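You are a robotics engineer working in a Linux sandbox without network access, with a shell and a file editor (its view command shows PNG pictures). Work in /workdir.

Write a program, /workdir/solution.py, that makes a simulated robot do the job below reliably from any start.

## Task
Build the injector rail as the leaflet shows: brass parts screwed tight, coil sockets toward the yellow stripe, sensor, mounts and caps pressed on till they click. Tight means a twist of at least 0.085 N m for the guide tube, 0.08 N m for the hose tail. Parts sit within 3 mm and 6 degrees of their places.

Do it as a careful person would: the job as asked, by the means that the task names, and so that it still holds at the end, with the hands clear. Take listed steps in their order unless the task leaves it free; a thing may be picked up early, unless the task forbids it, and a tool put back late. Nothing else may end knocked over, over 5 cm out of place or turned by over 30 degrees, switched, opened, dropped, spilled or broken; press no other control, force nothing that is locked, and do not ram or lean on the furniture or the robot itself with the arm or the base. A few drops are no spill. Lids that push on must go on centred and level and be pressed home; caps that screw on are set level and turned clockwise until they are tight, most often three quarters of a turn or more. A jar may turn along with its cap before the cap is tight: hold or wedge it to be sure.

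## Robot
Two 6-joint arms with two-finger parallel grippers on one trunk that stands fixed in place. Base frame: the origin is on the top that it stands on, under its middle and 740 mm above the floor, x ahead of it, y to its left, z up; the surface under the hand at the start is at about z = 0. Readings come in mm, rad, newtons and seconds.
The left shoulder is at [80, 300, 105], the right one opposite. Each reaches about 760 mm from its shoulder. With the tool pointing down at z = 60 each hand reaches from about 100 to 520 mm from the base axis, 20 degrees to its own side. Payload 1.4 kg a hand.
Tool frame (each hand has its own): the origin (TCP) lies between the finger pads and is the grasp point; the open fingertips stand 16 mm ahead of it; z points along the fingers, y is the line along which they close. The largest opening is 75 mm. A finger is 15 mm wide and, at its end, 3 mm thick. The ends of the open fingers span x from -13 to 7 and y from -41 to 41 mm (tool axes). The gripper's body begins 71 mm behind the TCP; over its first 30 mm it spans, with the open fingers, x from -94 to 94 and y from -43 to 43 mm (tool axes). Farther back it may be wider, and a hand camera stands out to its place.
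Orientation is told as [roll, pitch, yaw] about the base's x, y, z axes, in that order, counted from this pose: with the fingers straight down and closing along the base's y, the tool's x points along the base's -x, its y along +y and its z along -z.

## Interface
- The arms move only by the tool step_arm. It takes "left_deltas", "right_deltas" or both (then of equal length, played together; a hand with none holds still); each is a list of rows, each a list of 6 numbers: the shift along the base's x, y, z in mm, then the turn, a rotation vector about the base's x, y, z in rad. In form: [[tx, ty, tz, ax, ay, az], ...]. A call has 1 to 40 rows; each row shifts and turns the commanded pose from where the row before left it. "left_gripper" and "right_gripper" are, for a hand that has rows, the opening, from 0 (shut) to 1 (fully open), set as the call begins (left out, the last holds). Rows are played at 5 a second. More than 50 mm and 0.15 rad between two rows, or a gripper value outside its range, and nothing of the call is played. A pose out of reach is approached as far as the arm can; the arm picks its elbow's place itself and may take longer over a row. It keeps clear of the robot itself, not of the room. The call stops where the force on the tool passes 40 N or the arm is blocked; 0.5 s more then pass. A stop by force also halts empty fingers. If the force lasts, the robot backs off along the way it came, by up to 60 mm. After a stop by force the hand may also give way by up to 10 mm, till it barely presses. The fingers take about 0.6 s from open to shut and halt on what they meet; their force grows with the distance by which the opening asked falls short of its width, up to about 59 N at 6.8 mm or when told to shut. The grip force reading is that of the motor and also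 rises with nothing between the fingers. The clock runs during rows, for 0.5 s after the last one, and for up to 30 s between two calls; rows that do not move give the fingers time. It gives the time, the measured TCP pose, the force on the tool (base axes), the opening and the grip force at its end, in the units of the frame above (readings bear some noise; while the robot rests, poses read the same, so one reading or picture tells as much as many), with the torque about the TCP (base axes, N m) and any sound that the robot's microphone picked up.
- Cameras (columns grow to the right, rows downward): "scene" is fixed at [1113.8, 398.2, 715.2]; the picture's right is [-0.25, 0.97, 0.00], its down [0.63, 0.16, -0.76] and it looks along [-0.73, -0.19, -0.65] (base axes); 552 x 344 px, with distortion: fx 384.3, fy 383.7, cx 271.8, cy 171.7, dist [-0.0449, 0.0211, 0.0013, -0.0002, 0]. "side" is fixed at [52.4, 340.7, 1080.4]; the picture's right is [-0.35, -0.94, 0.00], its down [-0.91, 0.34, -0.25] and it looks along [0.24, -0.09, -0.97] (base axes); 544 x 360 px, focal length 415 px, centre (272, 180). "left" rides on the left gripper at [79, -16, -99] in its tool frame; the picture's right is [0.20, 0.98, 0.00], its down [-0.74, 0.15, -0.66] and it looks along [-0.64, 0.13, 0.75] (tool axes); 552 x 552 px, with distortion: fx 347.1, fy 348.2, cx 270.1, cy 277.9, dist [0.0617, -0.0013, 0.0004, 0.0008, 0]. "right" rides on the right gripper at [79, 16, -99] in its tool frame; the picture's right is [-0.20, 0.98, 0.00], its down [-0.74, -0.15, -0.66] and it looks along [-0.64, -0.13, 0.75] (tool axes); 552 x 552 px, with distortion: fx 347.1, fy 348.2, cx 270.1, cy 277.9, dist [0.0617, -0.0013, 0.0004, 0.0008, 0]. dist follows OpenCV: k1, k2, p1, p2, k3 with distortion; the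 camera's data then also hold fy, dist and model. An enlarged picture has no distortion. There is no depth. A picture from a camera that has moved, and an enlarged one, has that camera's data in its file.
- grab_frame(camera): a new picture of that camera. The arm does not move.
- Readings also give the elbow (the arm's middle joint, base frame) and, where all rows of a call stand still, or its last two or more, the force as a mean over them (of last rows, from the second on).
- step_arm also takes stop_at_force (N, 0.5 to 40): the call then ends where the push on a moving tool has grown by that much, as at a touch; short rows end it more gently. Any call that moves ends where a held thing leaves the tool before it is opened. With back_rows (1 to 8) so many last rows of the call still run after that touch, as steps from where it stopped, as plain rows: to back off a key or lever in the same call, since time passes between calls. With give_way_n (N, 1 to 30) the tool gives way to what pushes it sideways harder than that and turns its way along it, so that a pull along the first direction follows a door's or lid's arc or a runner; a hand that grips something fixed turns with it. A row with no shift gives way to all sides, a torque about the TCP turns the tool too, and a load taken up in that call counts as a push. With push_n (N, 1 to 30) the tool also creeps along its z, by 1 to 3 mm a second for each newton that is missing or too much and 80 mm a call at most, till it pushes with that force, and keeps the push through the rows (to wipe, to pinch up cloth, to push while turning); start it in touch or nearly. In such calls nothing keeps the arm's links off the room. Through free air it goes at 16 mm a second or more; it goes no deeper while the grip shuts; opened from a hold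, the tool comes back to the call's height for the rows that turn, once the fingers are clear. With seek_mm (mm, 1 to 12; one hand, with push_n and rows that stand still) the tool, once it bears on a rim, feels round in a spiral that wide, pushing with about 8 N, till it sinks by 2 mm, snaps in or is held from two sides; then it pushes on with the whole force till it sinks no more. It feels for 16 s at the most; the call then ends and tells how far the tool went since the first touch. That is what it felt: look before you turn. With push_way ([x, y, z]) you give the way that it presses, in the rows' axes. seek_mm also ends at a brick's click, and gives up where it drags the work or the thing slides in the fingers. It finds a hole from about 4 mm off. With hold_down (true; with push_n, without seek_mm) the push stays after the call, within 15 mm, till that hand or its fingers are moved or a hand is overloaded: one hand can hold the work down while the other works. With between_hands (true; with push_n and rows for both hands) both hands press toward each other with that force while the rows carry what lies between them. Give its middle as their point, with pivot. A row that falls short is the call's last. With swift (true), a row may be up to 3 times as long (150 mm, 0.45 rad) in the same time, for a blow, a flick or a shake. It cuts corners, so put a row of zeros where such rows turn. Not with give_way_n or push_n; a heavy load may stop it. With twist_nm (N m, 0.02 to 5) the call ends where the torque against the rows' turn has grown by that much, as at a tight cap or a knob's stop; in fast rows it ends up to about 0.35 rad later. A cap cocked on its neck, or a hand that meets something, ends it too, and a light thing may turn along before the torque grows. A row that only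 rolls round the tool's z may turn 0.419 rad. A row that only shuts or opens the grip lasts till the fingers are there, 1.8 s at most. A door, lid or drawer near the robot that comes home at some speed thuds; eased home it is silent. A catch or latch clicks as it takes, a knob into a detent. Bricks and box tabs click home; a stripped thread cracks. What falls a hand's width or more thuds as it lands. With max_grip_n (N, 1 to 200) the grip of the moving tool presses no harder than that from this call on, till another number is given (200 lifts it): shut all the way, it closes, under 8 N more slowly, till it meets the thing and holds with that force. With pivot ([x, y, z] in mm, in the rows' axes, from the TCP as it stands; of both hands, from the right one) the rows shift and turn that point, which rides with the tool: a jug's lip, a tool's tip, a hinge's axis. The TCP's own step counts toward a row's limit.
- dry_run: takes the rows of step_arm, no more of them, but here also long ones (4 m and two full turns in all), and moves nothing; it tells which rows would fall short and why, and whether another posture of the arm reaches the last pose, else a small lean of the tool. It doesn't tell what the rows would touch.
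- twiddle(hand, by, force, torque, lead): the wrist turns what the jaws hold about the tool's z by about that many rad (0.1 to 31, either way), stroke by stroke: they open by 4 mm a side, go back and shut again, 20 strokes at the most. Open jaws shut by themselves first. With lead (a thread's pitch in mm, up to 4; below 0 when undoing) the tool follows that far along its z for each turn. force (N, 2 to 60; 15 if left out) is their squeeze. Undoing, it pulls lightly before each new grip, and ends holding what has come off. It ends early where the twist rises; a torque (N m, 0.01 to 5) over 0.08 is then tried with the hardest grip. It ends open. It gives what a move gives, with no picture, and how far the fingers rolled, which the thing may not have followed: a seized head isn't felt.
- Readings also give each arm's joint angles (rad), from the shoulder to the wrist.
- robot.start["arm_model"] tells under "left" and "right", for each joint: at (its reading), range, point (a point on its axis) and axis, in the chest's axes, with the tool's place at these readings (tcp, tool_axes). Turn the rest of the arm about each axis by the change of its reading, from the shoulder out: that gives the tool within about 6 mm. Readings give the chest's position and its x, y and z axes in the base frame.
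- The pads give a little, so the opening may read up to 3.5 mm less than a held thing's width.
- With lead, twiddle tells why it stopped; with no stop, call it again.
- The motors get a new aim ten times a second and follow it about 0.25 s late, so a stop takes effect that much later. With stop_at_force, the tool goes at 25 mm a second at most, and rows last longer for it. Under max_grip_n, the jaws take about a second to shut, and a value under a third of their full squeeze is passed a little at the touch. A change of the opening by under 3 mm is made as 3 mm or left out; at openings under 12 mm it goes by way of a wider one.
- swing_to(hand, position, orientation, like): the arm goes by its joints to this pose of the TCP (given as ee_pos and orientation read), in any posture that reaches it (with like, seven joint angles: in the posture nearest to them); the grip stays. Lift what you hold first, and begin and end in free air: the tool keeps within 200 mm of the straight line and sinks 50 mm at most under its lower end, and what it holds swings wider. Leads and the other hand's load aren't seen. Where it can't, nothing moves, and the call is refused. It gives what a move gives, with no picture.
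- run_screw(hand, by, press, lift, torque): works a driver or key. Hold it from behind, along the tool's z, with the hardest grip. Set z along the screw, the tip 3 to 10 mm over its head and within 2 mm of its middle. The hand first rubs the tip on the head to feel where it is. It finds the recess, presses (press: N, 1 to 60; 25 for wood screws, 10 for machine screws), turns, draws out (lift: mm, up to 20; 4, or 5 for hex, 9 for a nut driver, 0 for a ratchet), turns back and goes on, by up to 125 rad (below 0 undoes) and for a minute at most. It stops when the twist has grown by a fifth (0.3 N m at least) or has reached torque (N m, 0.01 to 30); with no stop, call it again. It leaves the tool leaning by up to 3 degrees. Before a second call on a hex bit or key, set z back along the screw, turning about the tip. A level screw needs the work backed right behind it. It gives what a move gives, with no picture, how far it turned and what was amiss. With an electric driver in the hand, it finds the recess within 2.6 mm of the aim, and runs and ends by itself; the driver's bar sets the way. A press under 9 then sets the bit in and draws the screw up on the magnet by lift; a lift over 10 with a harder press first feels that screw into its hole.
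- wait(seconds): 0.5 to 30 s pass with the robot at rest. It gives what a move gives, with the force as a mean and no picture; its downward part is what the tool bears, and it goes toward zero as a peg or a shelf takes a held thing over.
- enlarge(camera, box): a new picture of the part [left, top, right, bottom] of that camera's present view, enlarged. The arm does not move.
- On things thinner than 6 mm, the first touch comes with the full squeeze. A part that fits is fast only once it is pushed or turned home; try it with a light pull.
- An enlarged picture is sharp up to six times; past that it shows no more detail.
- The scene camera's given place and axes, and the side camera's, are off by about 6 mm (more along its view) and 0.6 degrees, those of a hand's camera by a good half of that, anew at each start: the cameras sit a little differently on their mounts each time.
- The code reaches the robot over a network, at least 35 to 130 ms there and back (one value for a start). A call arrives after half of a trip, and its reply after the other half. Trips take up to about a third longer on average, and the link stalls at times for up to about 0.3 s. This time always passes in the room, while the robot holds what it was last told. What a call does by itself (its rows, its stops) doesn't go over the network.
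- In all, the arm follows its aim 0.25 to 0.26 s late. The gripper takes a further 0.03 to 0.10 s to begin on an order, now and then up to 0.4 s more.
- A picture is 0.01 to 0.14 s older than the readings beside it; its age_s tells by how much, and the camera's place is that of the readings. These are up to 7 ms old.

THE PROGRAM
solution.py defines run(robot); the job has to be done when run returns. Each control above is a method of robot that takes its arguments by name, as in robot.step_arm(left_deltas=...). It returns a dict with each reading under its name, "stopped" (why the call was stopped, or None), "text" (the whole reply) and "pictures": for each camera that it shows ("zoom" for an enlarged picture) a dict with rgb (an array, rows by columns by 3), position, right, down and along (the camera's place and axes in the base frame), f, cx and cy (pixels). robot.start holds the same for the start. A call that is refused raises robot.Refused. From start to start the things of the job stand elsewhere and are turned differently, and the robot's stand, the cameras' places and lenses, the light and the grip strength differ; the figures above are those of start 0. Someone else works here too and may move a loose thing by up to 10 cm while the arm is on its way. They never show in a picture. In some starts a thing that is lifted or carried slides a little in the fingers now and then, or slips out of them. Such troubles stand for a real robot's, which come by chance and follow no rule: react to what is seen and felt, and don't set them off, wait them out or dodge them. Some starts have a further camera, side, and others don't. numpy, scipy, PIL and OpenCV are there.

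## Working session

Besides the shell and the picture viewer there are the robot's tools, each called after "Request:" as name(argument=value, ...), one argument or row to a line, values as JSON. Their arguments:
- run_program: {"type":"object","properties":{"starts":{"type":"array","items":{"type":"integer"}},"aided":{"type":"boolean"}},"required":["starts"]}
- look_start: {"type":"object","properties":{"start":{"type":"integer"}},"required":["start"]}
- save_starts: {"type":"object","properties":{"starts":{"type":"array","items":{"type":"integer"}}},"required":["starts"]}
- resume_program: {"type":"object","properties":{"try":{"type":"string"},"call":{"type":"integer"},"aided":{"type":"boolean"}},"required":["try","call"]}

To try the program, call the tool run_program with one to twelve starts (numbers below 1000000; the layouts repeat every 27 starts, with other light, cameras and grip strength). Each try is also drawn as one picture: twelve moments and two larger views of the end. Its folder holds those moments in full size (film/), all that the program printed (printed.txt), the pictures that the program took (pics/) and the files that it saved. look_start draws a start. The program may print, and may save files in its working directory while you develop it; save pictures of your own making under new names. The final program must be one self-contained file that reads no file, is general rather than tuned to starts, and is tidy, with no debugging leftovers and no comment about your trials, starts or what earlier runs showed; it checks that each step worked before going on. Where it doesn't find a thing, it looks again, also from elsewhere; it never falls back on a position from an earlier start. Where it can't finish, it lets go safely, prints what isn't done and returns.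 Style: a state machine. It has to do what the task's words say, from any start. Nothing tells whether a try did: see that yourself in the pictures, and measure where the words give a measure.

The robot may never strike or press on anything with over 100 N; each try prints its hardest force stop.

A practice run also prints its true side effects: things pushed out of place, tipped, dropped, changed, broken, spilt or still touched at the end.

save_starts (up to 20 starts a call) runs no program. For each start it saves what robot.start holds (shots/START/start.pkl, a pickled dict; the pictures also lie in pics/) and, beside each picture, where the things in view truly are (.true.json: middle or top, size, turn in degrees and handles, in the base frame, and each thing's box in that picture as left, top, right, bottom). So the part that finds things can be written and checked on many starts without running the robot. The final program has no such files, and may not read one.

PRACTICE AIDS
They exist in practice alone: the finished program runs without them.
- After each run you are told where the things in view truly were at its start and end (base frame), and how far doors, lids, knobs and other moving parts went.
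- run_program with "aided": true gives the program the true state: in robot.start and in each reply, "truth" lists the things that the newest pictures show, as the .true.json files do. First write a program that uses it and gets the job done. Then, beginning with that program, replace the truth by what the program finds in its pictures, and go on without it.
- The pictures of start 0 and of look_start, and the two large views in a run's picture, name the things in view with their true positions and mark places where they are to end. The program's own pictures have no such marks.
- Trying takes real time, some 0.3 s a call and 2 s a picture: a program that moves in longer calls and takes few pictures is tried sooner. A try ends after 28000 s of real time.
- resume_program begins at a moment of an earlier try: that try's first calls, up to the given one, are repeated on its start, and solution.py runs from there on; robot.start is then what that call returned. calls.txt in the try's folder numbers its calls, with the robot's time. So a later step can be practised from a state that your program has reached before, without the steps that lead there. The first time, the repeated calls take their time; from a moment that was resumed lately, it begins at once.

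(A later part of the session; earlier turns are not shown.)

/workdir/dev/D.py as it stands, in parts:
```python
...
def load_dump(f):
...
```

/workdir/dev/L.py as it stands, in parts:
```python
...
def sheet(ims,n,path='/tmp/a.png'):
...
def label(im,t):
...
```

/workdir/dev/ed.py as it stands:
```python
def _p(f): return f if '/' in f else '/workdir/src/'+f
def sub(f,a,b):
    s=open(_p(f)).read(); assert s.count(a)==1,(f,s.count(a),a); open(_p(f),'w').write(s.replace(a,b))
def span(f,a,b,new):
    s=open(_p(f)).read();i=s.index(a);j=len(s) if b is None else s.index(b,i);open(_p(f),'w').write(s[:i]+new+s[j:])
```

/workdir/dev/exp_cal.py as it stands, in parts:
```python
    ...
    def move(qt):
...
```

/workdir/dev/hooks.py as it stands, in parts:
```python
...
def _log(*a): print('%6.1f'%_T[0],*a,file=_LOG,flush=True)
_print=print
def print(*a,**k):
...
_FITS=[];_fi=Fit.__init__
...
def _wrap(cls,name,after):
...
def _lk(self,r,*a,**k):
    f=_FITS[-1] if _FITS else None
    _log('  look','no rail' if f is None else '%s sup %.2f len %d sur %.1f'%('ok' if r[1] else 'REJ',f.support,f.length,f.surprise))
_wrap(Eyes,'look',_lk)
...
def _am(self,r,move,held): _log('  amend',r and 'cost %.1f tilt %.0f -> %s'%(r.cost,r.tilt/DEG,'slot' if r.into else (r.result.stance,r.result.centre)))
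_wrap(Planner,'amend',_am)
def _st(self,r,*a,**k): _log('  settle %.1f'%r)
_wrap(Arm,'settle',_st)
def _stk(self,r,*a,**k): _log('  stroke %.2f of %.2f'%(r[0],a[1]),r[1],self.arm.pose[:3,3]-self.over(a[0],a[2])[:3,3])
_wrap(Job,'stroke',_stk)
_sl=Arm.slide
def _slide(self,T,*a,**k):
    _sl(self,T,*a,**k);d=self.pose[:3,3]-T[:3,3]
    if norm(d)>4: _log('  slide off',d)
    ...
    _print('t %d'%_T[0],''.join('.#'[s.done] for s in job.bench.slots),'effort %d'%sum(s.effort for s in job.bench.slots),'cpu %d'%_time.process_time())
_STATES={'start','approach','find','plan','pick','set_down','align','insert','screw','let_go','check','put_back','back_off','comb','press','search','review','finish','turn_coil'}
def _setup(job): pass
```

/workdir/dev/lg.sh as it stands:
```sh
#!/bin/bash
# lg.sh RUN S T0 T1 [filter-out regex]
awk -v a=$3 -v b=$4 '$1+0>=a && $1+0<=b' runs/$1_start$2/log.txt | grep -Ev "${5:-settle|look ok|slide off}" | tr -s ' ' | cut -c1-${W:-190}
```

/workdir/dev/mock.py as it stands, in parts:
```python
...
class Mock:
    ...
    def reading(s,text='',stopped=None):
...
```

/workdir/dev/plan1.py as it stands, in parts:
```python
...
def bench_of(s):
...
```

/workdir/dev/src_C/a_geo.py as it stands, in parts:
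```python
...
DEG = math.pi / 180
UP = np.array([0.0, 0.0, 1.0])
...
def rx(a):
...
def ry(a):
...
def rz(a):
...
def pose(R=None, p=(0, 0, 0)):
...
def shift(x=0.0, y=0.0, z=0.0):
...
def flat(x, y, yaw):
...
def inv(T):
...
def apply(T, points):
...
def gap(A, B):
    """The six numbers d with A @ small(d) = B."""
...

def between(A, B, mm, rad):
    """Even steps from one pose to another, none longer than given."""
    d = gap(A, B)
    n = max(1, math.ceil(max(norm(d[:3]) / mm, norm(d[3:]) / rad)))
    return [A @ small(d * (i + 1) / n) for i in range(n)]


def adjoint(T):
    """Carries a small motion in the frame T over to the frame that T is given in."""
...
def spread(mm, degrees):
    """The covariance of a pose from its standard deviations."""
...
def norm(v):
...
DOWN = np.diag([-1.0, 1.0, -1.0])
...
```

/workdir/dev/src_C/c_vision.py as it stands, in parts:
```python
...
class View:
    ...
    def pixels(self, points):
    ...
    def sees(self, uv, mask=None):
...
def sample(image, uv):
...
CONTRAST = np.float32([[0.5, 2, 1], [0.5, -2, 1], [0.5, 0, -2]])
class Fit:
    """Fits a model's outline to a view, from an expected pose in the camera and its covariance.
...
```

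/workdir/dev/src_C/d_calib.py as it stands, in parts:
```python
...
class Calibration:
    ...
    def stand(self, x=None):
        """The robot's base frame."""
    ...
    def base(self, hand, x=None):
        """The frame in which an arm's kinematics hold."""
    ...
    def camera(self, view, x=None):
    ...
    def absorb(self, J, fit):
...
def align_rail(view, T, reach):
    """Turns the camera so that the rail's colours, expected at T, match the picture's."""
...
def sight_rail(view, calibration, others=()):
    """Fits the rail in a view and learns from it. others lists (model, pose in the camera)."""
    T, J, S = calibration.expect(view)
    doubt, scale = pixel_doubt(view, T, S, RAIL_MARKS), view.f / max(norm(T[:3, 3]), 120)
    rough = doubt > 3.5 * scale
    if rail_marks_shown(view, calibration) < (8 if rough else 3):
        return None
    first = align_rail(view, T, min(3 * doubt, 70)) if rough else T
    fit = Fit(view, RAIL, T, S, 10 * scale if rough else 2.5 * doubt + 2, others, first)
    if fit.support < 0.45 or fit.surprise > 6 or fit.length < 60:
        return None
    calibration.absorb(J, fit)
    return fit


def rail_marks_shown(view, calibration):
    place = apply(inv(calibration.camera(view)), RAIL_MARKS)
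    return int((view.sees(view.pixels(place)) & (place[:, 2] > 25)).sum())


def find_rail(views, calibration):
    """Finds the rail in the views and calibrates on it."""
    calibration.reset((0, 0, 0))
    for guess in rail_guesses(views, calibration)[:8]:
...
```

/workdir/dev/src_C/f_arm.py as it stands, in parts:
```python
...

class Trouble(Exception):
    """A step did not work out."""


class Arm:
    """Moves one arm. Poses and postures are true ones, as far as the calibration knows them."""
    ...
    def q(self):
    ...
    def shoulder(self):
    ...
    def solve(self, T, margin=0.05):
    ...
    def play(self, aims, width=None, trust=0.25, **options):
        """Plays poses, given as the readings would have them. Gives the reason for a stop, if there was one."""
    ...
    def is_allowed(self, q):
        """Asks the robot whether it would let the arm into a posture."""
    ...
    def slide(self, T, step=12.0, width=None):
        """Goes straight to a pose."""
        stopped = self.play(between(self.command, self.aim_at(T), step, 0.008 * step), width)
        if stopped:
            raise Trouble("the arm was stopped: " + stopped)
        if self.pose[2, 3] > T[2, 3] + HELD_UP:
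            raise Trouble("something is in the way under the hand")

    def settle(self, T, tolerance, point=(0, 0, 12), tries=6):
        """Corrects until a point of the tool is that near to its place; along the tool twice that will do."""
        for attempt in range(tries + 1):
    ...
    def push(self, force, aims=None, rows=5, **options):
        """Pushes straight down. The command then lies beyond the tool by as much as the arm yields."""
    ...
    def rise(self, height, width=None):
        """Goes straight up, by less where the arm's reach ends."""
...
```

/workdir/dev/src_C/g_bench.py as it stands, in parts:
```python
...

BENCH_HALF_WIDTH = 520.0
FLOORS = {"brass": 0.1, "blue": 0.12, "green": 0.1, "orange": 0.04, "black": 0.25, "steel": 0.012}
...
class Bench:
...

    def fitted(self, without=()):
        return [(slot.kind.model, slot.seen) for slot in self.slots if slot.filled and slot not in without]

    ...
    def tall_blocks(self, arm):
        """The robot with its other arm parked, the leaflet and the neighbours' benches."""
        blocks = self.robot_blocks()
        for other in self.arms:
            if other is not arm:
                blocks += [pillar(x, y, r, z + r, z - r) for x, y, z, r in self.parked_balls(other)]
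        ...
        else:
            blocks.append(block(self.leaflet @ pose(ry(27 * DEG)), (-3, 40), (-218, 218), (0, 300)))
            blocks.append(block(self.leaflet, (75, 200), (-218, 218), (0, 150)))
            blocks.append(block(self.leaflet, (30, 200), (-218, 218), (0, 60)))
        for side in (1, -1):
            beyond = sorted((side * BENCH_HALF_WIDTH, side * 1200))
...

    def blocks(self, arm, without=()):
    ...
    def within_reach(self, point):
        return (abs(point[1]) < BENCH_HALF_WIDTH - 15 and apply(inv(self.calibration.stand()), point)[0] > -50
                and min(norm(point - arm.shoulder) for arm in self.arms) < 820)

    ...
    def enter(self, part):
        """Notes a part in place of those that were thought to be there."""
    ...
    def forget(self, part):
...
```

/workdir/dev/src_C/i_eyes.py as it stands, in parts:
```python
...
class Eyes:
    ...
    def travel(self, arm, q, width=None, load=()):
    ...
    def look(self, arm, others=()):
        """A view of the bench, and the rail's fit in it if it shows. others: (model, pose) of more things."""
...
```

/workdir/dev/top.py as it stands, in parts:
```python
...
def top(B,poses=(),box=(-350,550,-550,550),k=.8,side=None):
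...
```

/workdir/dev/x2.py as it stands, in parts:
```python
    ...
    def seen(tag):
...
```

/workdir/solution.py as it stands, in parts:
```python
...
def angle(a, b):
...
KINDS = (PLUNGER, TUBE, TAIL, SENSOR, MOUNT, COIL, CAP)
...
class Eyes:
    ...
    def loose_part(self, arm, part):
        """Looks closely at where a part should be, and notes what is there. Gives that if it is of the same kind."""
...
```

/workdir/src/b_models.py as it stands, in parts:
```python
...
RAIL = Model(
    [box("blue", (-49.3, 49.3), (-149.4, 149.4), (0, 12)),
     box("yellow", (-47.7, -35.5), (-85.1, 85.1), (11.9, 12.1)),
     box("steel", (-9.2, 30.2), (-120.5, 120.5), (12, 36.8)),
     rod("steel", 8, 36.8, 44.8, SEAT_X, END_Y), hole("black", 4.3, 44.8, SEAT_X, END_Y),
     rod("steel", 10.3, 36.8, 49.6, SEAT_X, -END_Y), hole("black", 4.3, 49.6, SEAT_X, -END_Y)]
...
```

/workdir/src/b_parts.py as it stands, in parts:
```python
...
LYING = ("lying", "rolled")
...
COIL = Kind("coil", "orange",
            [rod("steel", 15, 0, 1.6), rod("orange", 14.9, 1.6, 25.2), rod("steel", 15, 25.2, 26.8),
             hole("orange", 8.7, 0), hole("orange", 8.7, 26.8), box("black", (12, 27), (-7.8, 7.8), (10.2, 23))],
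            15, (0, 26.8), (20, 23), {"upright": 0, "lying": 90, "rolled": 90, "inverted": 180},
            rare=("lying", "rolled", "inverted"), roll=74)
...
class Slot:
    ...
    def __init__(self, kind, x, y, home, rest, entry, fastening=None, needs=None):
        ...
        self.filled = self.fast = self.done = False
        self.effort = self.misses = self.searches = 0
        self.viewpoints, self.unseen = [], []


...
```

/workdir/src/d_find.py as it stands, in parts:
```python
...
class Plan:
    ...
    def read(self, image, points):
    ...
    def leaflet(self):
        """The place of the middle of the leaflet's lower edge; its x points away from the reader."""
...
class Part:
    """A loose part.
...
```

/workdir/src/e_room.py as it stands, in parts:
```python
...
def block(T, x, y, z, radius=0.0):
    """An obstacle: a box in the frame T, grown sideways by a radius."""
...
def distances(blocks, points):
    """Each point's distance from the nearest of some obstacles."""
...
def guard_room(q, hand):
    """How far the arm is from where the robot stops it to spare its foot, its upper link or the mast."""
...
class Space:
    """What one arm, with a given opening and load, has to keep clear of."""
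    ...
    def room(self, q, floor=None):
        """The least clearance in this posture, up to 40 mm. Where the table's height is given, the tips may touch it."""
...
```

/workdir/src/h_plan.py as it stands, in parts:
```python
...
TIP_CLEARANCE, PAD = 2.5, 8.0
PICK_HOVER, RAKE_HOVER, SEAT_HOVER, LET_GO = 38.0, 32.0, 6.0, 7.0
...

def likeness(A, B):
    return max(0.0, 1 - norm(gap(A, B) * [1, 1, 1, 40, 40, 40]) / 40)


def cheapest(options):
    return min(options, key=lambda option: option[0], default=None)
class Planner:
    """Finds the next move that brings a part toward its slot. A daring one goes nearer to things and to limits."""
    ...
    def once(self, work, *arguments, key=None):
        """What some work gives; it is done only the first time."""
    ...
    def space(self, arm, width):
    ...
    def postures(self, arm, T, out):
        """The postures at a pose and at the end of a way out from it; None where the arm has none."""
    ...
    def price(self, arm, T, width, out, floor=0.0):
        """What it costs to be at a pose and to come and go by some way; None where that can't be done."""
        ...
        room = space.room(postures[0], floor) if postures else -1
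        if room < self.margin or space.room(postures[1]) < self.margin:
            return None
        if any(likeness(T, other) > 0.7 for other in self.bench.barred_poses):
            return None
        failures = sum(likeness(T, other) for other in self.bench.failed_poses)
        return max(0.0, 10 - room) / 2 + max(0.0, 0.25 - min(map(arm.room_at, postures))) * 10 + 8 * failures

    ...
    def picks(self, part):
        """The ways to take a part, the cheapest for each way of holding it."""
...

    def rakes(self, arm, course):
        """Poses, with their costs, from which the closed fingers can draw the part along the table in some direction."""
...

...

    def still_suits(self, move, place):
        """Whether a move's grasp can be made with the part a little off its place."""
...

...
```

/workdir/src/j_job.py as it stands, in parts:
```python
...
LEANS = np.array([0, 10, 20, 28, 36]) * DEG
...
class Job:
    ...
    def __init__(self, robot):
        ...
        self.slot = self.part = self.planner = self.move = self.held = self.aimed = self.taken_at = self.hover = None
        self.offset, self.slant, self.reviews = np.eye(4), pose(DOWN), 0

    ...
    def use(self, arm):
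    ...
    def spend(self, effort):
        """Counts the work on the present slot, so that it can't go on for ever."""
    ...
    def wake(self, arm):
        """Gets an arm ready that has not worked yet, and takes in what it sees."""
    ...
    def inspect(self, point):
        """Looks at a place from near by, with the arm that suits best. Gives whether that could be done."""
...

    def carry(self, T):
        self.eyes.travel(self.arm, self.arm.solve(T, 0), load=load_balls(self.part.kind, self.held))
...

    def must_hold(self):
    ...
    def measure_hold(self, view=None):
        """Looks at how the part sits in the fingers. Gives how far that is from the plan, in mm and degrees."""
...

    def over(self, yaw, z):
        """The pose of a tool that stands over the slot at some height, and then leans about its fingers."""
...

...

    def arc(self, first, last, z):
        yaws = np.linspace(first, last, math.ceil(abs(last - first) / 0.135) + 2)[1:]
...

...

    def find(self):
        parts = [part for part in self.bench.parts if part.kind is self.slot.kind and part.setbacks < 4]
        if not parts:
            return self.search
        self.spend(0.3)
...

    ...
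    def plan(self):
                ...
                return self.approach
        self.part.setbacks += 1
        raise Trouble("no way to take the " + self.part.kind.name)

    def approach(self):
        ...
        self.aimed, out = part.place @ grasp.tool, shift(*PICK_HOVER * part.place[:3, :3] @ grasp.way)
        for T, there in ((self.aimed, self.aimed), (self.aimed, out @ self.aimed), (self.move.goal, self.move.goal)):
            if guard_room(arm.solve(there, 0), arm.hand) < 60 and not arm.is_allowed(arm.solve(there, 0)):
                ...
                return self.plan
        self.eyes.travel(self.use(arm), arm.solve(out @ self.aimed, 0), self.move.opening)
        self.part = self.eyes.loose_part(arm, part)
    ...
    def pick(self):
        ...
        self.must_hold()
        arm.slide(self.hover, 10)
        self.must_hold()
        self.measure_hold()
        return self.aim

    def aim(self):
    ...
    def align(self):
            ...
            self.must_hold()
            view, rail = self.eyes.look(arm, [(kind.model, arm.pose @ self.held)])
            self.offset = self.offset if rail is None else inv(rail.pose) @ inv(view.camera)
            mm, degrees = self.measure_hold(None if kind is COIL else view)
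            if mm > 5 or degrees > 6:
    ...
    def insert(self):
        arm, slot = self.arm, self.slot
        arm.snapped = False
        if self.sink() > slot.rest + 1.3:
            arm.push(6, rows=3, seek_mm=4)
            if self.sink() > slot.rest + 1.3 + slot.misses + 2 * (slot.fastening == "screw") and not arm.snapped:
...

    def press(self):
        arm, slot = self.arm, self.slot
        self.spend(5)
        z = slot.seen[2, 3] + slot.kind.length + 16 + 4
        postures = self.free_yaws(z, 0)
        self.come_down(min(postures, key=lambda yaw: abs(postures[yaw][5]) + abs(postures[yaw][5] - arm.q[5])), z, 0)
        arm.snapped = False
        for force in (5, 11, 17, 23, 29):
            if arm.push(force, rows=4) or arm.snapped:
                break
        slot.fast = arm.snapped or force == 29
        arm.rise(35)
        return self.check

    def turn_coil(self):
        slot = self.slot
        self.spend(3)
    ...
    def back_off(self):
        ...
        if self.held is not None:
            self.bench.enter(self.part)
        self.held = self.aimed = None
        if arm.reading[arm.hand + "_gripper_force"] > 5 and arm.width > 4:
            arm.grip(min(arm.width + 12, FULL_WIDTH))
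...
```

View /tmp/a.png

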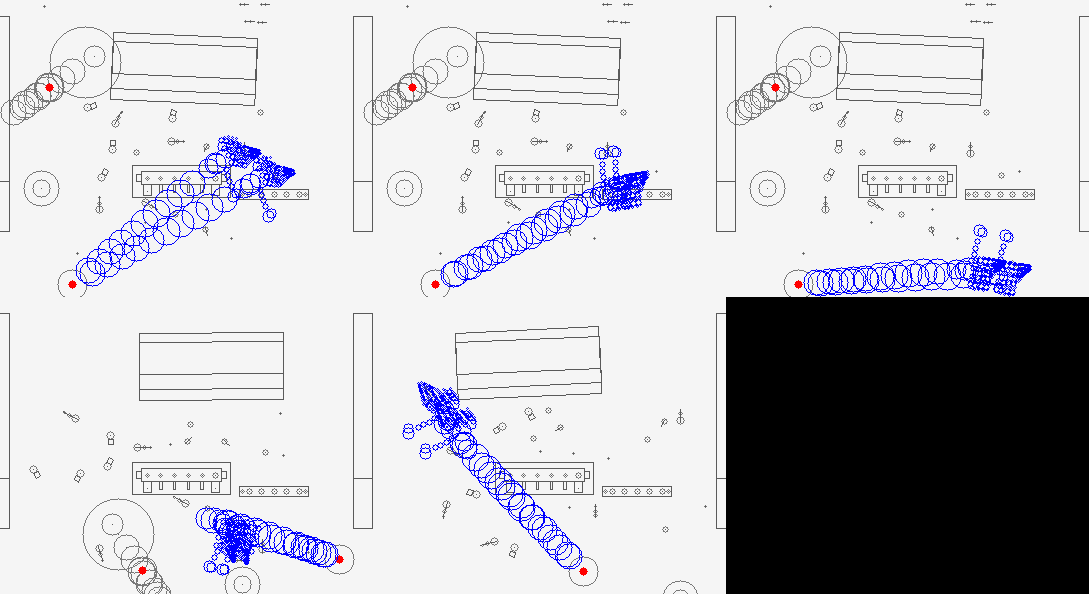

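```bash
cd /workdir && cat > dev/far3.py <<'E'
import sys;A=sys.argv[1:];sys.argv=sys.argv[:1];__name__='x'
exec(open('/workdir/dev/top.py').read());exec(open('/workdir/dev/plan1.py').read().split('\n',1)[1])
B,arms=bench_of(85);p=next(p for p in B.parts if p.kind is COIL and norm(p.centre[:2]-(312,290))<20);print(p.centre,apply(inv(B.leaflet),p.centre),arms[0].shoulder)
P=Planner(B,arms,p,B.slots[12],True);a=arms[0];S=P.space(a,0);out=[]
for az,tilt,spin in itertools.product(range(-40,50,10),range(20,76,5),range(0,360,15)):
    T=pose(rz(az*DEG)@ry(-tilt*DEG)@rz(spin*DEG)@DOWN,p.place[:3,3]+24*UP)@shift(z=-16);q=P.postures(a,T,32*UP)
    if q: out.append((round(min(S.room(q[0],0),S.room(q[1])),1),az,tilt,spin))
print(len(out),[(float(o[0]),*o[1:]) for o in sorted(out)[::-1][:30]])
E
python dev/far3.py; grep -h "loose coil upright \[31" runs/029_start85/log.txt | head -3
```

```text
[313.11 288.86  13.48] [112.87 270.26  13.48] [-265.1  -119.57  105.08]
338 [(2.8, 10, 70, 90), (2.3, 10, 65, 90), (1.4, 10, 65, 75), (1.0, 10, 65, 45), (0.9, 10, 65, 60), (0.6, 10, 65, 30), (0.3, 10, 60, 105), (0.3, -20, 75, 285), (0.1, 10, 70, 75), (-2.0, 10, 75, 90), (-2.1, 10, 75, 75), (-2.1, 10, 70, 60), (-3.8, 10, 70, 45), (-4.1, 10, 65, 105), (-5.1, 20, 60, 30), (-6.1, 10, 75, 60), (-6.6, -10, 70, 300), (-8.7, 10, 55, 135), (-8.8, -10, 70, 285), (-8.9, 20, 60, 45), (-9.1, -10, 65, 285), (-9.3, 10, 60, 120), (-9.4, 10, 75, 45), (-9.6, 20, 60, 15), (-9.6, -10, 75, 285), (-9.8, -10, 65, 300), (-10.1, 20, 65, 105), (-10.3, 20, 65, 30), (-10.8, 20, 65, 15), (-10.8, 10, 65, 15)]
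1663.2   loose coil upright [312.3 291.1  13.5] sup 0.74 upright d[ 2.5  0.5 -6.4] z-6.4 dyaw 5
1737.8   loose coil upright [313.2 290.6  13.5] sup 0.75 upright d[ 1.5  1.3 -5.7] z-5.7 dyaw 5
1806.4   loose coil upright [312.  290.1  13.5] sup 0.77 upright d[ 2.4  1.2 -5.7] z-5.7 dyaw 5
```

```bash
cd /workdir && cat > dev/leaf3.py <<'E'
exec(open('/workdir/dev/D.py').read())
ims=[]
for f in sys.argv[1:]:
    f,*i=f.split(':');B,V,d=load_dump(glob.glob(f)[0]);v=V[int(i[0]) if i else 0];im=np.clip(v.rgb,0,255).astype('u1').copy()
    T=inv(v.camera)@B.leaflet@shift(4)@pose(ry(30*DEG))
    for y in(-210,210):
        for z in range(0,300,12):
            p=apply(T,(0,y,z))
            if p[2]>20: cv2.circle(im,tuple(np.int32(v.pixels(p))),1,(255,0,0),-1)
    ims.append(label(im[:420],f[-18:]));print(v.camera[:3,3])
sheet(ims,2)
E
ls runs/029_start85/d_1[678]*update*; python dev/leaf3.py 'runs/029_start85/d_1663_update*' 'runs/029_start85/d_1806_update*'; python -c "
import cv2,numpy as np
a=cv2.imread('/tmp/a.png');b=cv2.imread('shots/4/pics/000_scene.png');b=cv2.resize(b[:240,130:552],None,fx=2,fy=2,interpolation=cv2.INTER_CUBIC)
cv2.imwrite('/tmp/a.png',np.vstack([a,cv2.copyMakeBorder(b,0,0,0,a.shape[1]-b.shape[1],0)]))"
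```

```text
runs/029_start85/d_1627_update1.pkl
runs/029_start85/d_1663_update1.pkl
runs/029_start85/d_1679_update1.pkl
runs/029_start85/d_1712_update8.pkl
runs/029_start85/d_1720_update1.pkl
runs/029_start85/d_1737_update1.pkl
runs/029_start85/d_1748_update1.pkl
runs/029_start85/d_1756_update1.pkl
runs/029_start85/d_1767_update1.pkl
runs/029_start85/d_1798_update8.pkl
runs/029_start85/d_1806_update1.pkl
runs/029_start85/d_1810_update1.pkl
runs/029_start85/d_1827_update1.pkl
runs/029_start85/d_1840_update1.pkl
runs/029_start85/d_1843_update1.pkl
runs/029_start85/d_1860_update1.pkl
runs/029_start85/d_1889_update8.pkl
runs/029_start85/d_1896_update1.pkl
[189.95 218.   248.95]
[196.15 216.11 246.81]
```

View /tmp/a.png

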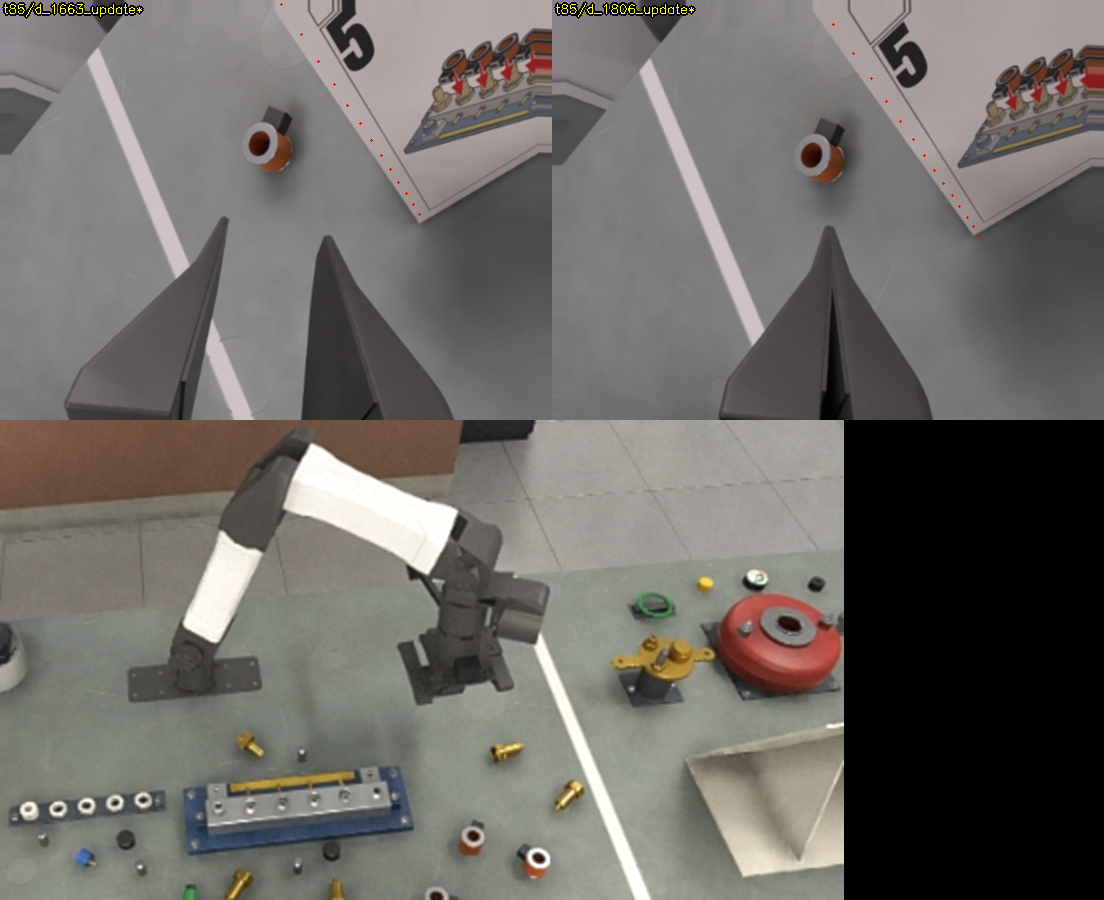

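```bash
cd /workdir && cat > dev/leaf4.py <<'E'
exec(open('/workdir/dev/D.py').read())
def fit(views,T,half):
    total=0
    edges=[((0,y,z),(0,y,z+60)) for y in(-half,half) for z in(5,65,125,185)]+[((0,y,0),(0,y+100,0)) for y in(-200,-100,0,100)]
    points=apply(T,np.array([np.linspace(*e,12) for e in edges]))
    for view in views:
        near=apply(inv(view.camera),points);uv=view.pixels(near)
        across=(uv[:,-1:]-uv[:,:1])[...,::-1]*[1,-1];across*=1.5/(np.linalg.norm(across,axis=2,keepdims=True)+1e-9)
        step=(sample(view.logs,uv+across)-sample(view.logs,uv-across))@CONTRAST
        shown=view.sees(uv)&(near[...,2]>50)
        total+=np.minimum(np.linalg.norm(np.mean(step*shown[...,None],axis=1),axis=1),.4).sum()
    return total
from scipy.optimize import minimize
for r in sys.argv[1:]:
    f=sorted(glob.glob(f'runs/{r}/d_00*_update1[0-9].pkl'))[0];B,V,d=load_dump(f)
    for v in V: v.logs=cv2.GaussianBlur(v.logs,(0,0),1.5)
    best=min((minimize(lambda x:-fit(V,B.leaflet@flat(x[0],x[1],x[2]*DEG)@pose(ry(x[3]*DEG)),x[4]),[4,0,0,t,210],method='Nelder-Mead',options=dict(initial_simplex=np.array([4,0,0,t,210])+np.vstack([np.zeros(5),np.diag([3,3,1,2,2])]),maxfev=150)) for t in(23,26,29)),key=lambda r:r.fun)
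    print(r,best.x.round(1),round(best.fun,2),flush=True)
E
export OMP_NUM_THREADS=1; python dev/leaf4.py 029_start8{1,2,3,4,5} & python dev/leaf4.py 029_start{86,87,88,89,90}; wait
```

```text
029_start86 [  9.2  -1.3   0.4  28.6 211.4] -15.24
029_start81 [  7.6   0.4  -0.4  27.7 210.4] -18.44
029_start82 [  8.   -0.5   0.   29.1 211. ] -13.75
029_start87 [  9.8   0.3   0.3  28.4 210.9] -16.06
029_start83 [  7.1  -1.4  -0.7  28.2 211.1] -14.93
029_start88 [  9.3  -0.5  -0.5  28.  212.2] -11.12
029_start84 [  7.    1.3  -0.3  29.8 212.1] -12.09
029_start89 [  7.6   1.1  -0.2  28.3 210.4] -13.46
029_start85 [  6.6   0.4  -0.7  29.  212.1] -15.12
029_start90 [  8.8   0.7  -0.5  28.1 212.4] -14.04
```

```bash
cd /workdir && python - <<'E'
exec(open('dev/ed.py').read())
span('g_bench.py','            blocks.append(block(self.leaflet @ pose(ry(27','        for side in (1, -1):','''            blocks.append(block(self.leaflet @ pose(ry(28 * DEG)), (2, 18), (-214, 214), (0, 305)))
            blocks.append(block(self.leaflet, (90, 200), (-150, 150), (0, 160)))
''')
E
sed -i 's/range(-40,50,10),range(20,76,5),range(0,360,15)/range(-30,40,5),range(30,76,5),range(0,360,15)/' dev/far3.py; python dev/far3.py
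```

```text
[313.11 288.86  13.48] [112.87 270.26  13.48] [-265.1  -119.57  105.08]
554 [(9.8, 5, 70, 60), (8.8, 10, 65, 90), (8.6, 5, 70, 75), (7.5, 10, 65, 75), (6.7, 10, 65, 60), (6.1, 10, 70, 75), (6.0, 10, 70, 90), (6.0, 5, 70, 90), (5.0, 10, 65, 45), (4.7, 10, 60, 105), (3.7, 5, 75, 60), (3.6, 5, 70, 45), (3.5, 10, 70, 60), (2.6, -15, 65, 285), (2.4, -15, 70, 285), (2.0, 15, 70, 90), (1.7, 15, 65, 90), (0.9, 15, 60, 105), (0.8, 15, 60, 75), (0.7, 10, 75, 75), (0.7, 10, 70, 45), (0.7, 5, 75, 75), (0.6, 15, 65, 30), (0.6, 10, 65, 30), (0.4, 20, 60, 30), (0.4, 15, 60, 90), (0.3, -15, 75, 285), (0.3, -20, 75, 285), (0.2, 15, 65, 75), (-0.0, 15, 65, 45)]
```

```bash
cd /workdir && python - <<'E'
exec(open('dev/ed.py').read())
span('h_plan.py','    def rakes(self','    def still_suits(self','''    def rakes(self, course):
        """Poses, with their costs, from which the closed fingers can draw the part along the table in some direction."""
        part, back = self.part, -rz(course)[:, 0]
        points = apply(part.pose, part.kind.skin) - part.place[:3, 3]
        points = points[np.abs(points @ rz(course)[:, 1]) < 8]
        top, edge = points[:, 2].max(), (points @ back).max()
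        for tilt, lean, yaw, spin in itertools.product((-20, 0, 20, 40, 50, 56, 62, 68), (0, 20, -20, 38, -38),
                                                       (0, 5, -5, 10), (90, -90)):
            R = rz(course + yaw * DEG) @ ry(tilt * DEG) @ rx(lean * DEG) @ rz(spin * DEG) @ DOWN
            cost, slope = abs(tilt - 20) / 20 + abs(lean) / 10 + abs(yaw) / 5, math.tan(max(tilt, 0) * DEG)
            tips = [(more, back * (edge + 6 + depth * slope) + (top - depth) * UP)
                    for more, depth in ((0, top - 3), (2, 8), (5, 3))] + [(10, top * UP)] * (part.stance not in LYING)
            for more, tip in tips:
                yield cost + more, pose(R, part.place[:3, 3] + tip - 16 * R[:, 2])

    def strokes(self, course):
        """The shifts in some direction for which the part has a free path."""
        path = np.outer(np.arange(0, 121, 10), rz(course)[:, 0])
        room = distances(self.blocks[self.arms[0]], self.part.centre + path)
        free = np.minimum.accumulate(room) >= min(room[0], self.kind.radius + 5 + 12 * (self.part.stance in LYING))
        return path[4::2][free[4::2]]

    def gain(self, way):
        """What it would cost to take the part after a shift."""
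        moved = Part(self.kind, self.part.stance, shift(*way) @ self.part.place)
        remote = min(abs(norm(moved.centre - arm.shoulder) - 350) for arm in self.arms) / 20
        return remote + min([pick.cost for pick in self.picks(moved)], default=30)

    def nudge(self):
        """A way to draw the part to where it can be taken: the arm, the tool's first pose and its shift; or None."""
        floor, found = self.part.place[2, 3], []
        options = [(*rake, course) for course in np.arange(0, 360, 20) * DEG for rake in self.rakes(course)]
        for (cost, T, course), arm in itertools.product(sorted(options, key=lambda option: option[0]), self.arms):
            prices = []
            for way in [np.zeros(3), *self.once(self.strokes, course)]:
                prices.append(self.price(arm, shift(*way) @ T, 0, RAKE_HOVER * UP, floor))
                if prices[-1] is None:
                    break
                if way.any():
                    total = cost + max(prices) + norm(way) / 15 + self.once(self.gain, way, key=tuple(way))
                    found.append((total, arm, T, way))
            if len(found) > 1500:
                break
        return cheapest(found)[1:] if found else None

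''')
E
python dev/far2.py
```

```text
84 plunger 0 2.3s ('right', array([-10.82,   9.08,  33.36]), array([ 0.68, -0.57, -0.47]), array([-30.64,  25.71,   0.  ]))
84 cap 0 6.3s ('right', array([  2.57, -14.55,  17.28]), array([ 0.13, -0.75, -0.64]), array([-10.42,  59.09,   0.  ]))
84 sensor 4 6.3s ('right', array([  4.37, -24.8 ,  13.28]), array([ 0.13, -0.75, -0.64]), array([-17.36,  98.48,   0.  ]))
85 coil 0 3.4s ('left', array([-14.88,  -1.68,  32.53]), array([ 0.93,  0.1 , -0.35]), array([-75.18,  27.36,   0.  ]))
88 sensor 0 18.0s ('right', array([  1.03, -25.67,  17.13]), array([-0.39, -0.26, -0.88]), array([ 6.95, 39.39,  0.  ]))
13 guide tube 0 3.1s ('left', array([13.63, 18.58, 28.84]), array([ 0.86,  0.27, -0.44]), array([-91.93, -77.13,   0.  ]))
```

```bash
cd /workdir && dev/lg.sh 029 88 1425 1485 'look|slide' | cut -c1-170 | head -30; grep -h "would meet" runs/02[1-9]_*/log.txt | grep -o "left hand.*" | grep -o "row [0-9]* (.*" | sed 's/the arm would meet the robot.s body//' | tr '\n' ' '
```

```text
1425.2 loose sensor lying [-120. -220. 9.] sup 0.88 lying d[-4.8 -1.7 -2.2] z-2.2 dyaw 0
1425.2 PICK #777 
1427.4 settle 0.7
1429.6 settle 0.7
1432.0 held ['0.78', '0.78'] w16.5 was p[-18.8 -0. 22.2] ax[ 49.8 0. -28.4] now p[-19.2 -0.3 22. ] ax[ 49.8 -0.1 -28.4]
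1432.0 amend cost 3.0 tilt -60 -> slot
1432.0 ALIGN #784 
1440.0 held ['0.60', '0.49'] w16.5 was p[-19.2 -0.3 22. ] ax[ 49.8 -0.1 -28.4] now p[-19. -0.1 22. ] ax[ 49.6 -0.5 -28.7]
1444.9 settle 1.4
1444.9 foot [-0.7 -0.4 11.8] ax [0.2 0.1]
1444.9 INSERT #793 
1446.9 #794 step_arm {'push_n': 3} F [7.5 1.5 0.9] M [-7. 3. 1.] w 16.5 tcp [362.3 38.9 76. ] | 
1448.8 #795 step_arm {'push_n': 3} F [-0.6 -0.2 3.4] M [-8. 2. 1.] w 16.5 tcp [362.3 39.7 67.3] | 
1448.8 foot [-0.3 2.1 -2.2] ax [-0. -1.6]
1448.8 LET_GO #795 
1453.5 settle 4.3
1453.5 CHECK #799 sensor -104
1453.5 seated sensor p[-0.2 -0.7 0.9] ax[-0.2 -0. 57.3] yaw 6.4 sup 0.85 len 42
1453.5 PRESS #800 
1462.6 settle 1.1
1465.7 settle 0.7
1467.1 #806 step_arm {'push_n': 5} F [-0.6 1.8 -1.5] M [-2. 2. 4.] w 0.0 tcp [340.2 42.6 100.8] | 
1468.5 #807 step_arm {'push_n': 11} F [-1. 1.5 -0.7] M [0. 1. 3.] w 0.0 tcp [340.2 42.6 100.8] | 
1469.9 #808 step_arm {'push_n': 17} F [-1.4 1.8 -0.9] M [-1. 1. 5.] w 0.0 tcp [340.2 42.6 100.8] | 
1471.3 #809 step_arm {'push_n': 23} F [-0.4 1.7 -0.3] M [-6. 2. 3.] w 0.0 tcp [340.2 42.5 100.8] | 
1472.7 #810 step_arm {'push_n': 29} F [-1.7 1.7 -1.7] M [-2. 0. -3.] w 0.0 tcp [340.2 42.5 100.8] | right hand out of reach, approached as far as the arm can: row 4 (row 
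1475.2 settle 5.2
1475.2 CHECK #812 sensor -104
1475.2 seated sensor p[ 0. 0.2 -0.5] ax[-1.2 0.5 57.3] yaw 2.2 sup 0.87 len 53
1475.2 FIND #813 hose tail 104
row 3 (row 3: ; short by 7.0 mm and 0.0 rad) row 1 (row 1: ; short by 5.0 mm and 0.0 rad) row 1 (row 1: ; short by 5.0 mm and 0.0 rad) row 1 (row 1: ; short by 5.0 mm and 0.0 rad) row 2 (row 2: ; short by 9.0 mm and 0.0 rad) row 1 (row 1: ; short by 6.0 mm and 0.0 rad) row 1 (row 1: ; short by 5.0 mm and 0.0 rad) row 1 (row 1: ; short by 8.0 mm and 0.0 rad) row 1 (row 1: ; short by 6.0 mm and 0.0 rad) row 1 (row 1: ; short by 6.0 mm and 0.0 rad) row 1 (row 1: ; short by 8.0 mm and 0.0 rad) row 1 (row 1: ; short by 6.0 mm and 0.0 rad) row 1 (row 1: ; short by 6.0 mm and 0.0 rad) row 2 (row 2: ; short by 5.0 mm and 0.0 rad) row 1 (row 1: ; short by 5.0 mm and 0.0 rad) row 1 (row 1: ; short by 6.0 mm and 0.0 rad) 
```

```bash
cd /workdir && python - <<'E'
exec(open('dev/ed.py').read())
span('j_job.py','    def press(self):','    def turn_coil(self):','''    def press(self):
        slot = self.slot
        self.spend(5)
        z = slot.seen[2, 3] + slot.kind.length + 16 + 4
        postures = self.free_yaws(z, 0)
        arm = self.arm
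        self.come_down(min(postures, key=lambda yaw: abs(postures[yaw][5]) + abs(postures[yaw][5] - arm.q[5])), z, 0)
        for force in PRESS_FORCES:
            if self.clicked() or arm.push(force, rows=4):
                break
        slot.firm_presses += arm.reading[arm.hand + "_contact_force"][2] > 24
        slot.fast = self.clicked() or slot.firm_presses > 2
        arm.rise(35)
        return self.check

''')
sub('j_job.py','LEANS = ','PRESS_FORCES = (5, 11, 17, 23, 28, 30)\nLEANS = ')
sub('j_job.py','''        arm, slot = self.arm, self.slot
        arm.snapped = False
''','''        arm, slot = self.arm, self.slot
        for each in self.arms:
            each.snapped = False
''')
sub('j_job.py','''    def carry(self, T):''','''    def clicked(self):
        return any(arm.snapped for arm in self.arms)

    def carry(self, T):''')
span('j_job.py','    def over(self, yaw, z):','    def arc(self','''    def correct_offset(self, others=()):
        """Looks at the rail, to learn what error the calibration has left in this posture. Gives the view."""
        view, rail = self.eyes.look(self.arm, others)
        if rail is not None:
            self.offset = inv(rail.pose) @ inv(view.camera)
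        return view

    def over(self, yaw, z):
        """The pose of a tool that stands over the slot at some height, and then leans about its fingers."""
        return pose(rz(yaw), apply(inv(self.offset), (*self.slot.pose[:2, 3], z))) @ self.slant

    def postures_over(self, arm, z, width):
        """The yaws at which a tool can stand over the slot, as {yaw: posture}, clockwise in order."""
        space = Space(arm, self.bench.blocks(arm, [self.slot]), width)
        postures = {yaw: arm.solve(self.over(yaw, z), 0.1) for yaw in np.arange(0, 360, 5) * DEG
                    if not self.bench.is_barred(self.over(yaw, z))}
        free = [(yaw, q) for yaw, q in postures.items() if q is not None and space.room(q) > 0.5
                and arm.solve(self.over(yaw, z + 30), 0.02) is not None]
        return dict(sorted(free, key=lambda pair: -pair[1][5]))

    def free_yaws(self, z, width, merit=bool):
        """Chooses the arm for the part in the slot, and the least lean whose yaws merit a 1. Gives the postures."""
        options, reach, self.offset = [], shift(z=-PAD if width else -16), np.eye(4)
        arms = sorted((arm for arm in self.arms if arm.calibrated),
                      key=lambda arm: (self.slot.worked_by.count(arm) // 2, arm is not self.arm))
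        for lean, arm in itertools.product(LEANS, arms):
            self.slant = reach @ pose(ry(-lean) @ DOWN) @ reach
            postures = self.postures_over(arm, z, width)
            if postures:
                options.append((-merit(list(postures)), arm, self.slant, postures))
                if options[-1][0] <= -1:
                    break
        if not options:
            raise Trouble("no room over the " + self.slot.kind.name)
        _, arm, self.slant, postures = cheapest(options)
        self.slot.worked_by.append(self.use(arm))
        return postures

    def permits(self, arm, T, out=np.eye(4)):
        """Whether the robot lets an arm into a pose and out of it by some shift. If not, the pose is barred."""
        postures = [arm.solve(T, 0), arm.solve(out @ T, 0)]
        if all(guard_room(q, arm.hand) >= 60 or arm.is_allowed(q) for q in postures):
            return True
        self.bench.barred_poses.append(T)
        return False

    def come_down(self, yaw, z, width):
        arm = self.arm
        if not self.permits(arm, self.over(yaw, z), shift(z=30)):
            raise Trouble("the arm may not go over the " + self.slot.kind.name)
        self.eyes.travel(arm, arm.solve(self.over(yaw, z + 30), 0), width)
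        arm.settle(self.over(yaw, z + 30), 2.0, tries=2)
        self.correct_offset()
        arm.slide(self.over(yaw, z + 22), 8)
        arm.slide(self.over(yaw, z), 8)
        if arm.settle(self.over(yaw, z), 1.0, tries=3) > 3 and arm.settle(self.over(yaw, z), 1.5, tries=4) > 5:
            raise Trouble("the hand didn't get to the " + self.slot.kind.name)

''')
sub('j_job.py','''            view, rail = self.eyes.look(arm, [(kind.model, arm.pose @ self.held)])
            self.offset = self.offset if rail is None else inv(rail.pose) @ inv(view.camera)
''','''            view = self.correct_offset([(kind.model, arm.pose @ self.held)])
''')
span('j_job.py','        for T, there in ((self.aimed','        self.eyes.travel(self.use(arm), arm.solve(out @','''        if not (self.permits(arm, self.aimed, out) and self.permits(arm, self.move.goal)):
            return self.plan
''')
sub('j_job.py','''        self.part.setbacks += 1
        raise Trouble("no way to take the " + self.part.kind.name)
''','''        return self.draw_nearer

    def draw_nearer(self):
        part, nudge = self.part, self.planner.nudge()
        if nudge is None:
            part.setbacks += 1
            raise Trouble("no way to take the " + part.kind.name)
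        arm, T, way = nudge
        part.setbacks, hover = 0, shift(z=RAKE_HOVER) @ T
        if not arm.awake:
            self.wake(arm)
            return self.find
        if not (self.permits(arm, T, shift(z=RAKE_HOVER)) and self.permits(arm, T, shift(*way))):
            return self.plan
        self.spend(3)
        self.bench.failed_poses.append(T)
        self.eyes.travel(self.use(arm), arm.solve(hover, 0), 0)
        arm.settle(hover, 2.0, tries=3)
        arm.slide(shift(z=6) @ T, 6)
        arm.settle(shift(z=6) @ T, 1.5, tries=3)
        arm.push(2, rows=6)
        arm.play(between(arm.command, shift(*way @ arm.base[:3, :3]) @ arm.command, 4, 1))
        self.bench.forget(part)
        self.bench.enter(Part(part.kind, part.stance, shift(*way) @ part.place))
        self.bench.fallen.add(part.kind)
        arm.rise(PICK_HOVER)
        return self.find
''')
sub('b_parts.py','''        self.effort = self.misses = self.searches = 0
        self.viewpoints, self.unseen = [], []''','''        self.effort = self.misses = self.searches = self.firm_presses = 0
        self.viewpoints, self.unseen, self.worked_by = [], [], []''')
sub('h_plan.py','''        if any(likeness(T, other) > 0.7 for other in self.bench.barred_poses):
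            return None
''','')
sub('h_plan.py','''space.room(postures[1]) < self.margin:''','''space.room(postures[1]) < self.margin or self.bench.is_barred(T):''')
sub('h_plan.py','''def likeness(A, B):
    return max(0.0, 1 - norm(gap(A, B) * [1, 1, 1, 40, 40, 40]) / 40)


''','')
sub('a_geo.py','''def between(A, B, mm, rad):''','''def likeness(A, B):
    return max(0.0, 1 - norm(gap(A, B) * [1, 1, 1, 40, 40, 40]) / 40)


def between(A, B, mm, rad):''')
sub('g_bench.py','''    def fitted(self''','''    def is_barred(self, T):
        return any(likeness(T, other) > 0.7 for other in self.barred_poses)

    def fitted(self''')
sub('f_arm.py','''            raise Trouble("something is in the way under the hand")
''','''            raise Trouble("something is in the way under the hand")
        if norm((self.pose - T)[:3, 3]) > HELD_BACK:
            raise Trouble("something holds the hand back")
''')
sub('f_arm.py','''

class Trouble''','''HELD_BACK = 27.0  # mm from its aim, from which on the hand must be caught


class Trouble''')
sub('g_bench.py','''        return (abs(point[1]) < BENCH_HALF_WIDTH - 15 and apply(inv(self.calibration.stand()), point)[0] > -50
''','''        behind_leaflet = self.leaflet is not None and abs(apply(inv(self.leaflet), point) - (260, 0, 0)).max() < 215
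        return (abs(point[1]) < BENCH_HALF_WIDTH - 15 and BENCH_DEPTH[0] < point[0] < BENCH_DEPTH[1] and not behind_leaflet
                and apply(inv(self.calibration.stand()), point)[0] > -50
''')
sub('g_bench.py','BENCH_HALF_WIDTH = 520.0','BENCH_HALF_WIDTH, BENCH_DEPTH = 520.0, (-350.0, 450.0)')
span('d_calib.py','    first = align_rail(view, T, min(3','def rail_marks_shown','''    first = align_rail(view, T, min(3 * doubt, 70)) if rough else T
    fit, least = Fit(view, RAIL, T, S, 10 * scale if rough else 2.5 * doubt + 2, others, first), 0.45
    if fit.support < least and not rough:
        A = adjoint(inv(T))
        wide = Fit(view, RAIL, T, S + A @ spread(4, 1) @ A.T, 11 * scale, others)
        if norm((inv(wide.pose) - inv(fit.pose))[:3, 3]) < 2.5:
            least = 0.35
        elif wide.support > 0.55:
            fit = wide
    if fit.support < least or fit.surprise > 6 or fit.length < 60:
        return None
    calibration.absorb(J, fit)
    return fit


''')
E
sed -n 1,14p src/f_arm.py
```

```text
# ---------------------------------------------------------------------- arms

FULL_WIDTH = 75.0
GIVE = 1.3  # mm by which the arm yields to a newton
HELD_UP = 9.5  # mm above its aim, from which on the hand must be resting on something
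HELD_BACK = 27.0  # mm from its aim, from which on the hand must be caught


class Trouble(Exception):
    """A step did not work out."""


class Arm:
    """Moves one arm. Poses and postures are true ones, as far as the calibration knows them."""
```

```bash
cd /workdir && python - <<'E'
exec(open('dev/ed.py').read())
sub('f_arm.py','''        if norm((self.pose - T)[:3, 3]) > HELD_BACK:
            raise Trouble("something holds the hand back")
''','')
sub('f_arm.py','''HELD_BACK = 27.0  # mm from its aim, from which on the hand must be caught
''','')
sub('j_job.py','''        arm.slide(self.hover, 10)
        self.must_hold()
        self.measure_hold()''','''        arm.slide(self.hover, 10)
        if arm.pose[2, 3] < T[2, 3] + 10:
            raise Trouble("what the fingers hold doesn't come loose")
        self.must_hold()
        self.measure_hold()''')
sub('j_job.py','''            self.bench.enter(self.part)
        self.held = self.aimed = None''','''            self.bench.enter(self.part)
            self.mishaps.append(arm.pose[:3, 3] * [1, 1, 0])
        self.held = self.aimed = None''')
sub('j_job.py','''    def find(self):
''','''    def find(self):
        while self.mishaps:
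            self.inspect(self.mishaps.pop())
''')
sub('j_job.py','self.offset, self.slant, self.reviews = np.eye(4), pose(DOWN), 0','self.offset, self.slant, self.reviews, self.mishaps = np.eye(4), pose(DOWN), 0, []')
sub('dev/hooks.py',"'finish','turn_coil'}","'finish','turn_coil','draw_nearer'}")
sub('dev/hooks.py',"_wrap(Planner,'amend',_am)","""_wrap(Planner,'amend',_am)
def _nu(self,r): _log('  nudge',r and '%s tip%s ax%s way%s'%(r[0].hand,apply(r[1],(0,0,16))-self.part.place[:3,3],r[1][:3,2]*10,r[2]))
_wrap(Planner,'nudge',_nu)
_gr=Arm.grip
def _grip(self,width):
    if width and _J and _J[0].slot and _J[0].slot.fastening=='screw' and _J[0].held is None: _log('  twist %.2f'%self.reading[self.hand+'_torque'][2])
    _gr(self,width)
Arm.grip=_grip""")
sub('dev/hooks.py',"""    f=_FITS[-1] if _FITS else None
    _log('  look','no rail' if f is None else '%s sup %.2f len %d sur %.1f'%('ok' if r[1] else 'REJ',f.support,f.length,f.surprise))""","""    f=r[1] or (_FITS[0] if _FITS else None)
    _log('  look','no rail' if f is None else '%s sup %.2f len %d sur %.1f'%('REJ' if not r[1] else 'ok' if len(_FITS)==1 else 'WIDE' if f is _FITS[1] else 'WEAK',f.support,f.length,f.surprise))""")
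E
cat > dev/nudge.py <<'E'

# ---- nudge practice
def _practice(job):
    B=job.bench;state=job.start
    while state!=job.choose_slot: state=state()
    t0=_time.time();n=0
    far=lambda p:min(norm((p.centre-a.shoulder)[:2]) for a in job.arms)
    for x,y in[(312,290)]*int(norm(job.arms[0].shoulder[:2]-(-265,-119))<30): job.slot=B.slots[0];job.inspect(np.array([x,y,10.]))
    todo=[(p.kind,p.centre) for p in sorted(B.parts,key=far)[::-1] if p.score>.5 and far(p)>675]
    todo+=[(k,p.centre) for k in KINDS[::int(np.sign(B.leaflet[1,3]))] for p in [p for p in B.parts if p.kind is k and p.score>.55 and far(p)<675][:1]]
    for kind,c in todo:
        if _time.time()-t0>420: break
        try:
            job.slot=next(s for s in B.slots if s.kind is kind);job.slot.effort=0
            for i in range(4):
                job.inspect(c);p=min((p for p in B.parts if p.kind is kind),key=lambda p:norm(p.centre-c));job.part=p=job.eyes.loose_part(job.arm,p)
                if i: _print(kind.name,job.arm.hand[0],'far %d'%far(p0),'tilt %d'%(angle(nu[1][:3,2],-UP)/DEG),'z%d'%apply(nu[1],(0,0,16))[2],'way',nu[2][:2].round(),'went',(p.centre-p0.centre)[:2].round(),p0.stance,p.stance)
                job.planner=Planner(B,job.arms,p,job.slot,True)
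                if i and job.planner.picks(p): break
                p0=p;nu=job.planner.nudge();job.planner.nudge=lambda:nu
                if not nu[0].awake: job.wake(nu[0]);B.enter(p)
                job.draw_nearer();c=p.centre+nu[2]
        except Exception as e: _print(kind.name,'EXC',e);_log(_tb.format_exc());job.back_off()
def _setup(job):
    if 'truth' in job.robot.start: job.run=lambda:_practice(job);Planner.odd_grasps=lambda *a:[]
E
cat src/*.py dev/hooks.py dev/nudge.py > solution.py; python -c "exec(open('solution.py').read())"; rm -f log.txt
```

```text
(no output)
```

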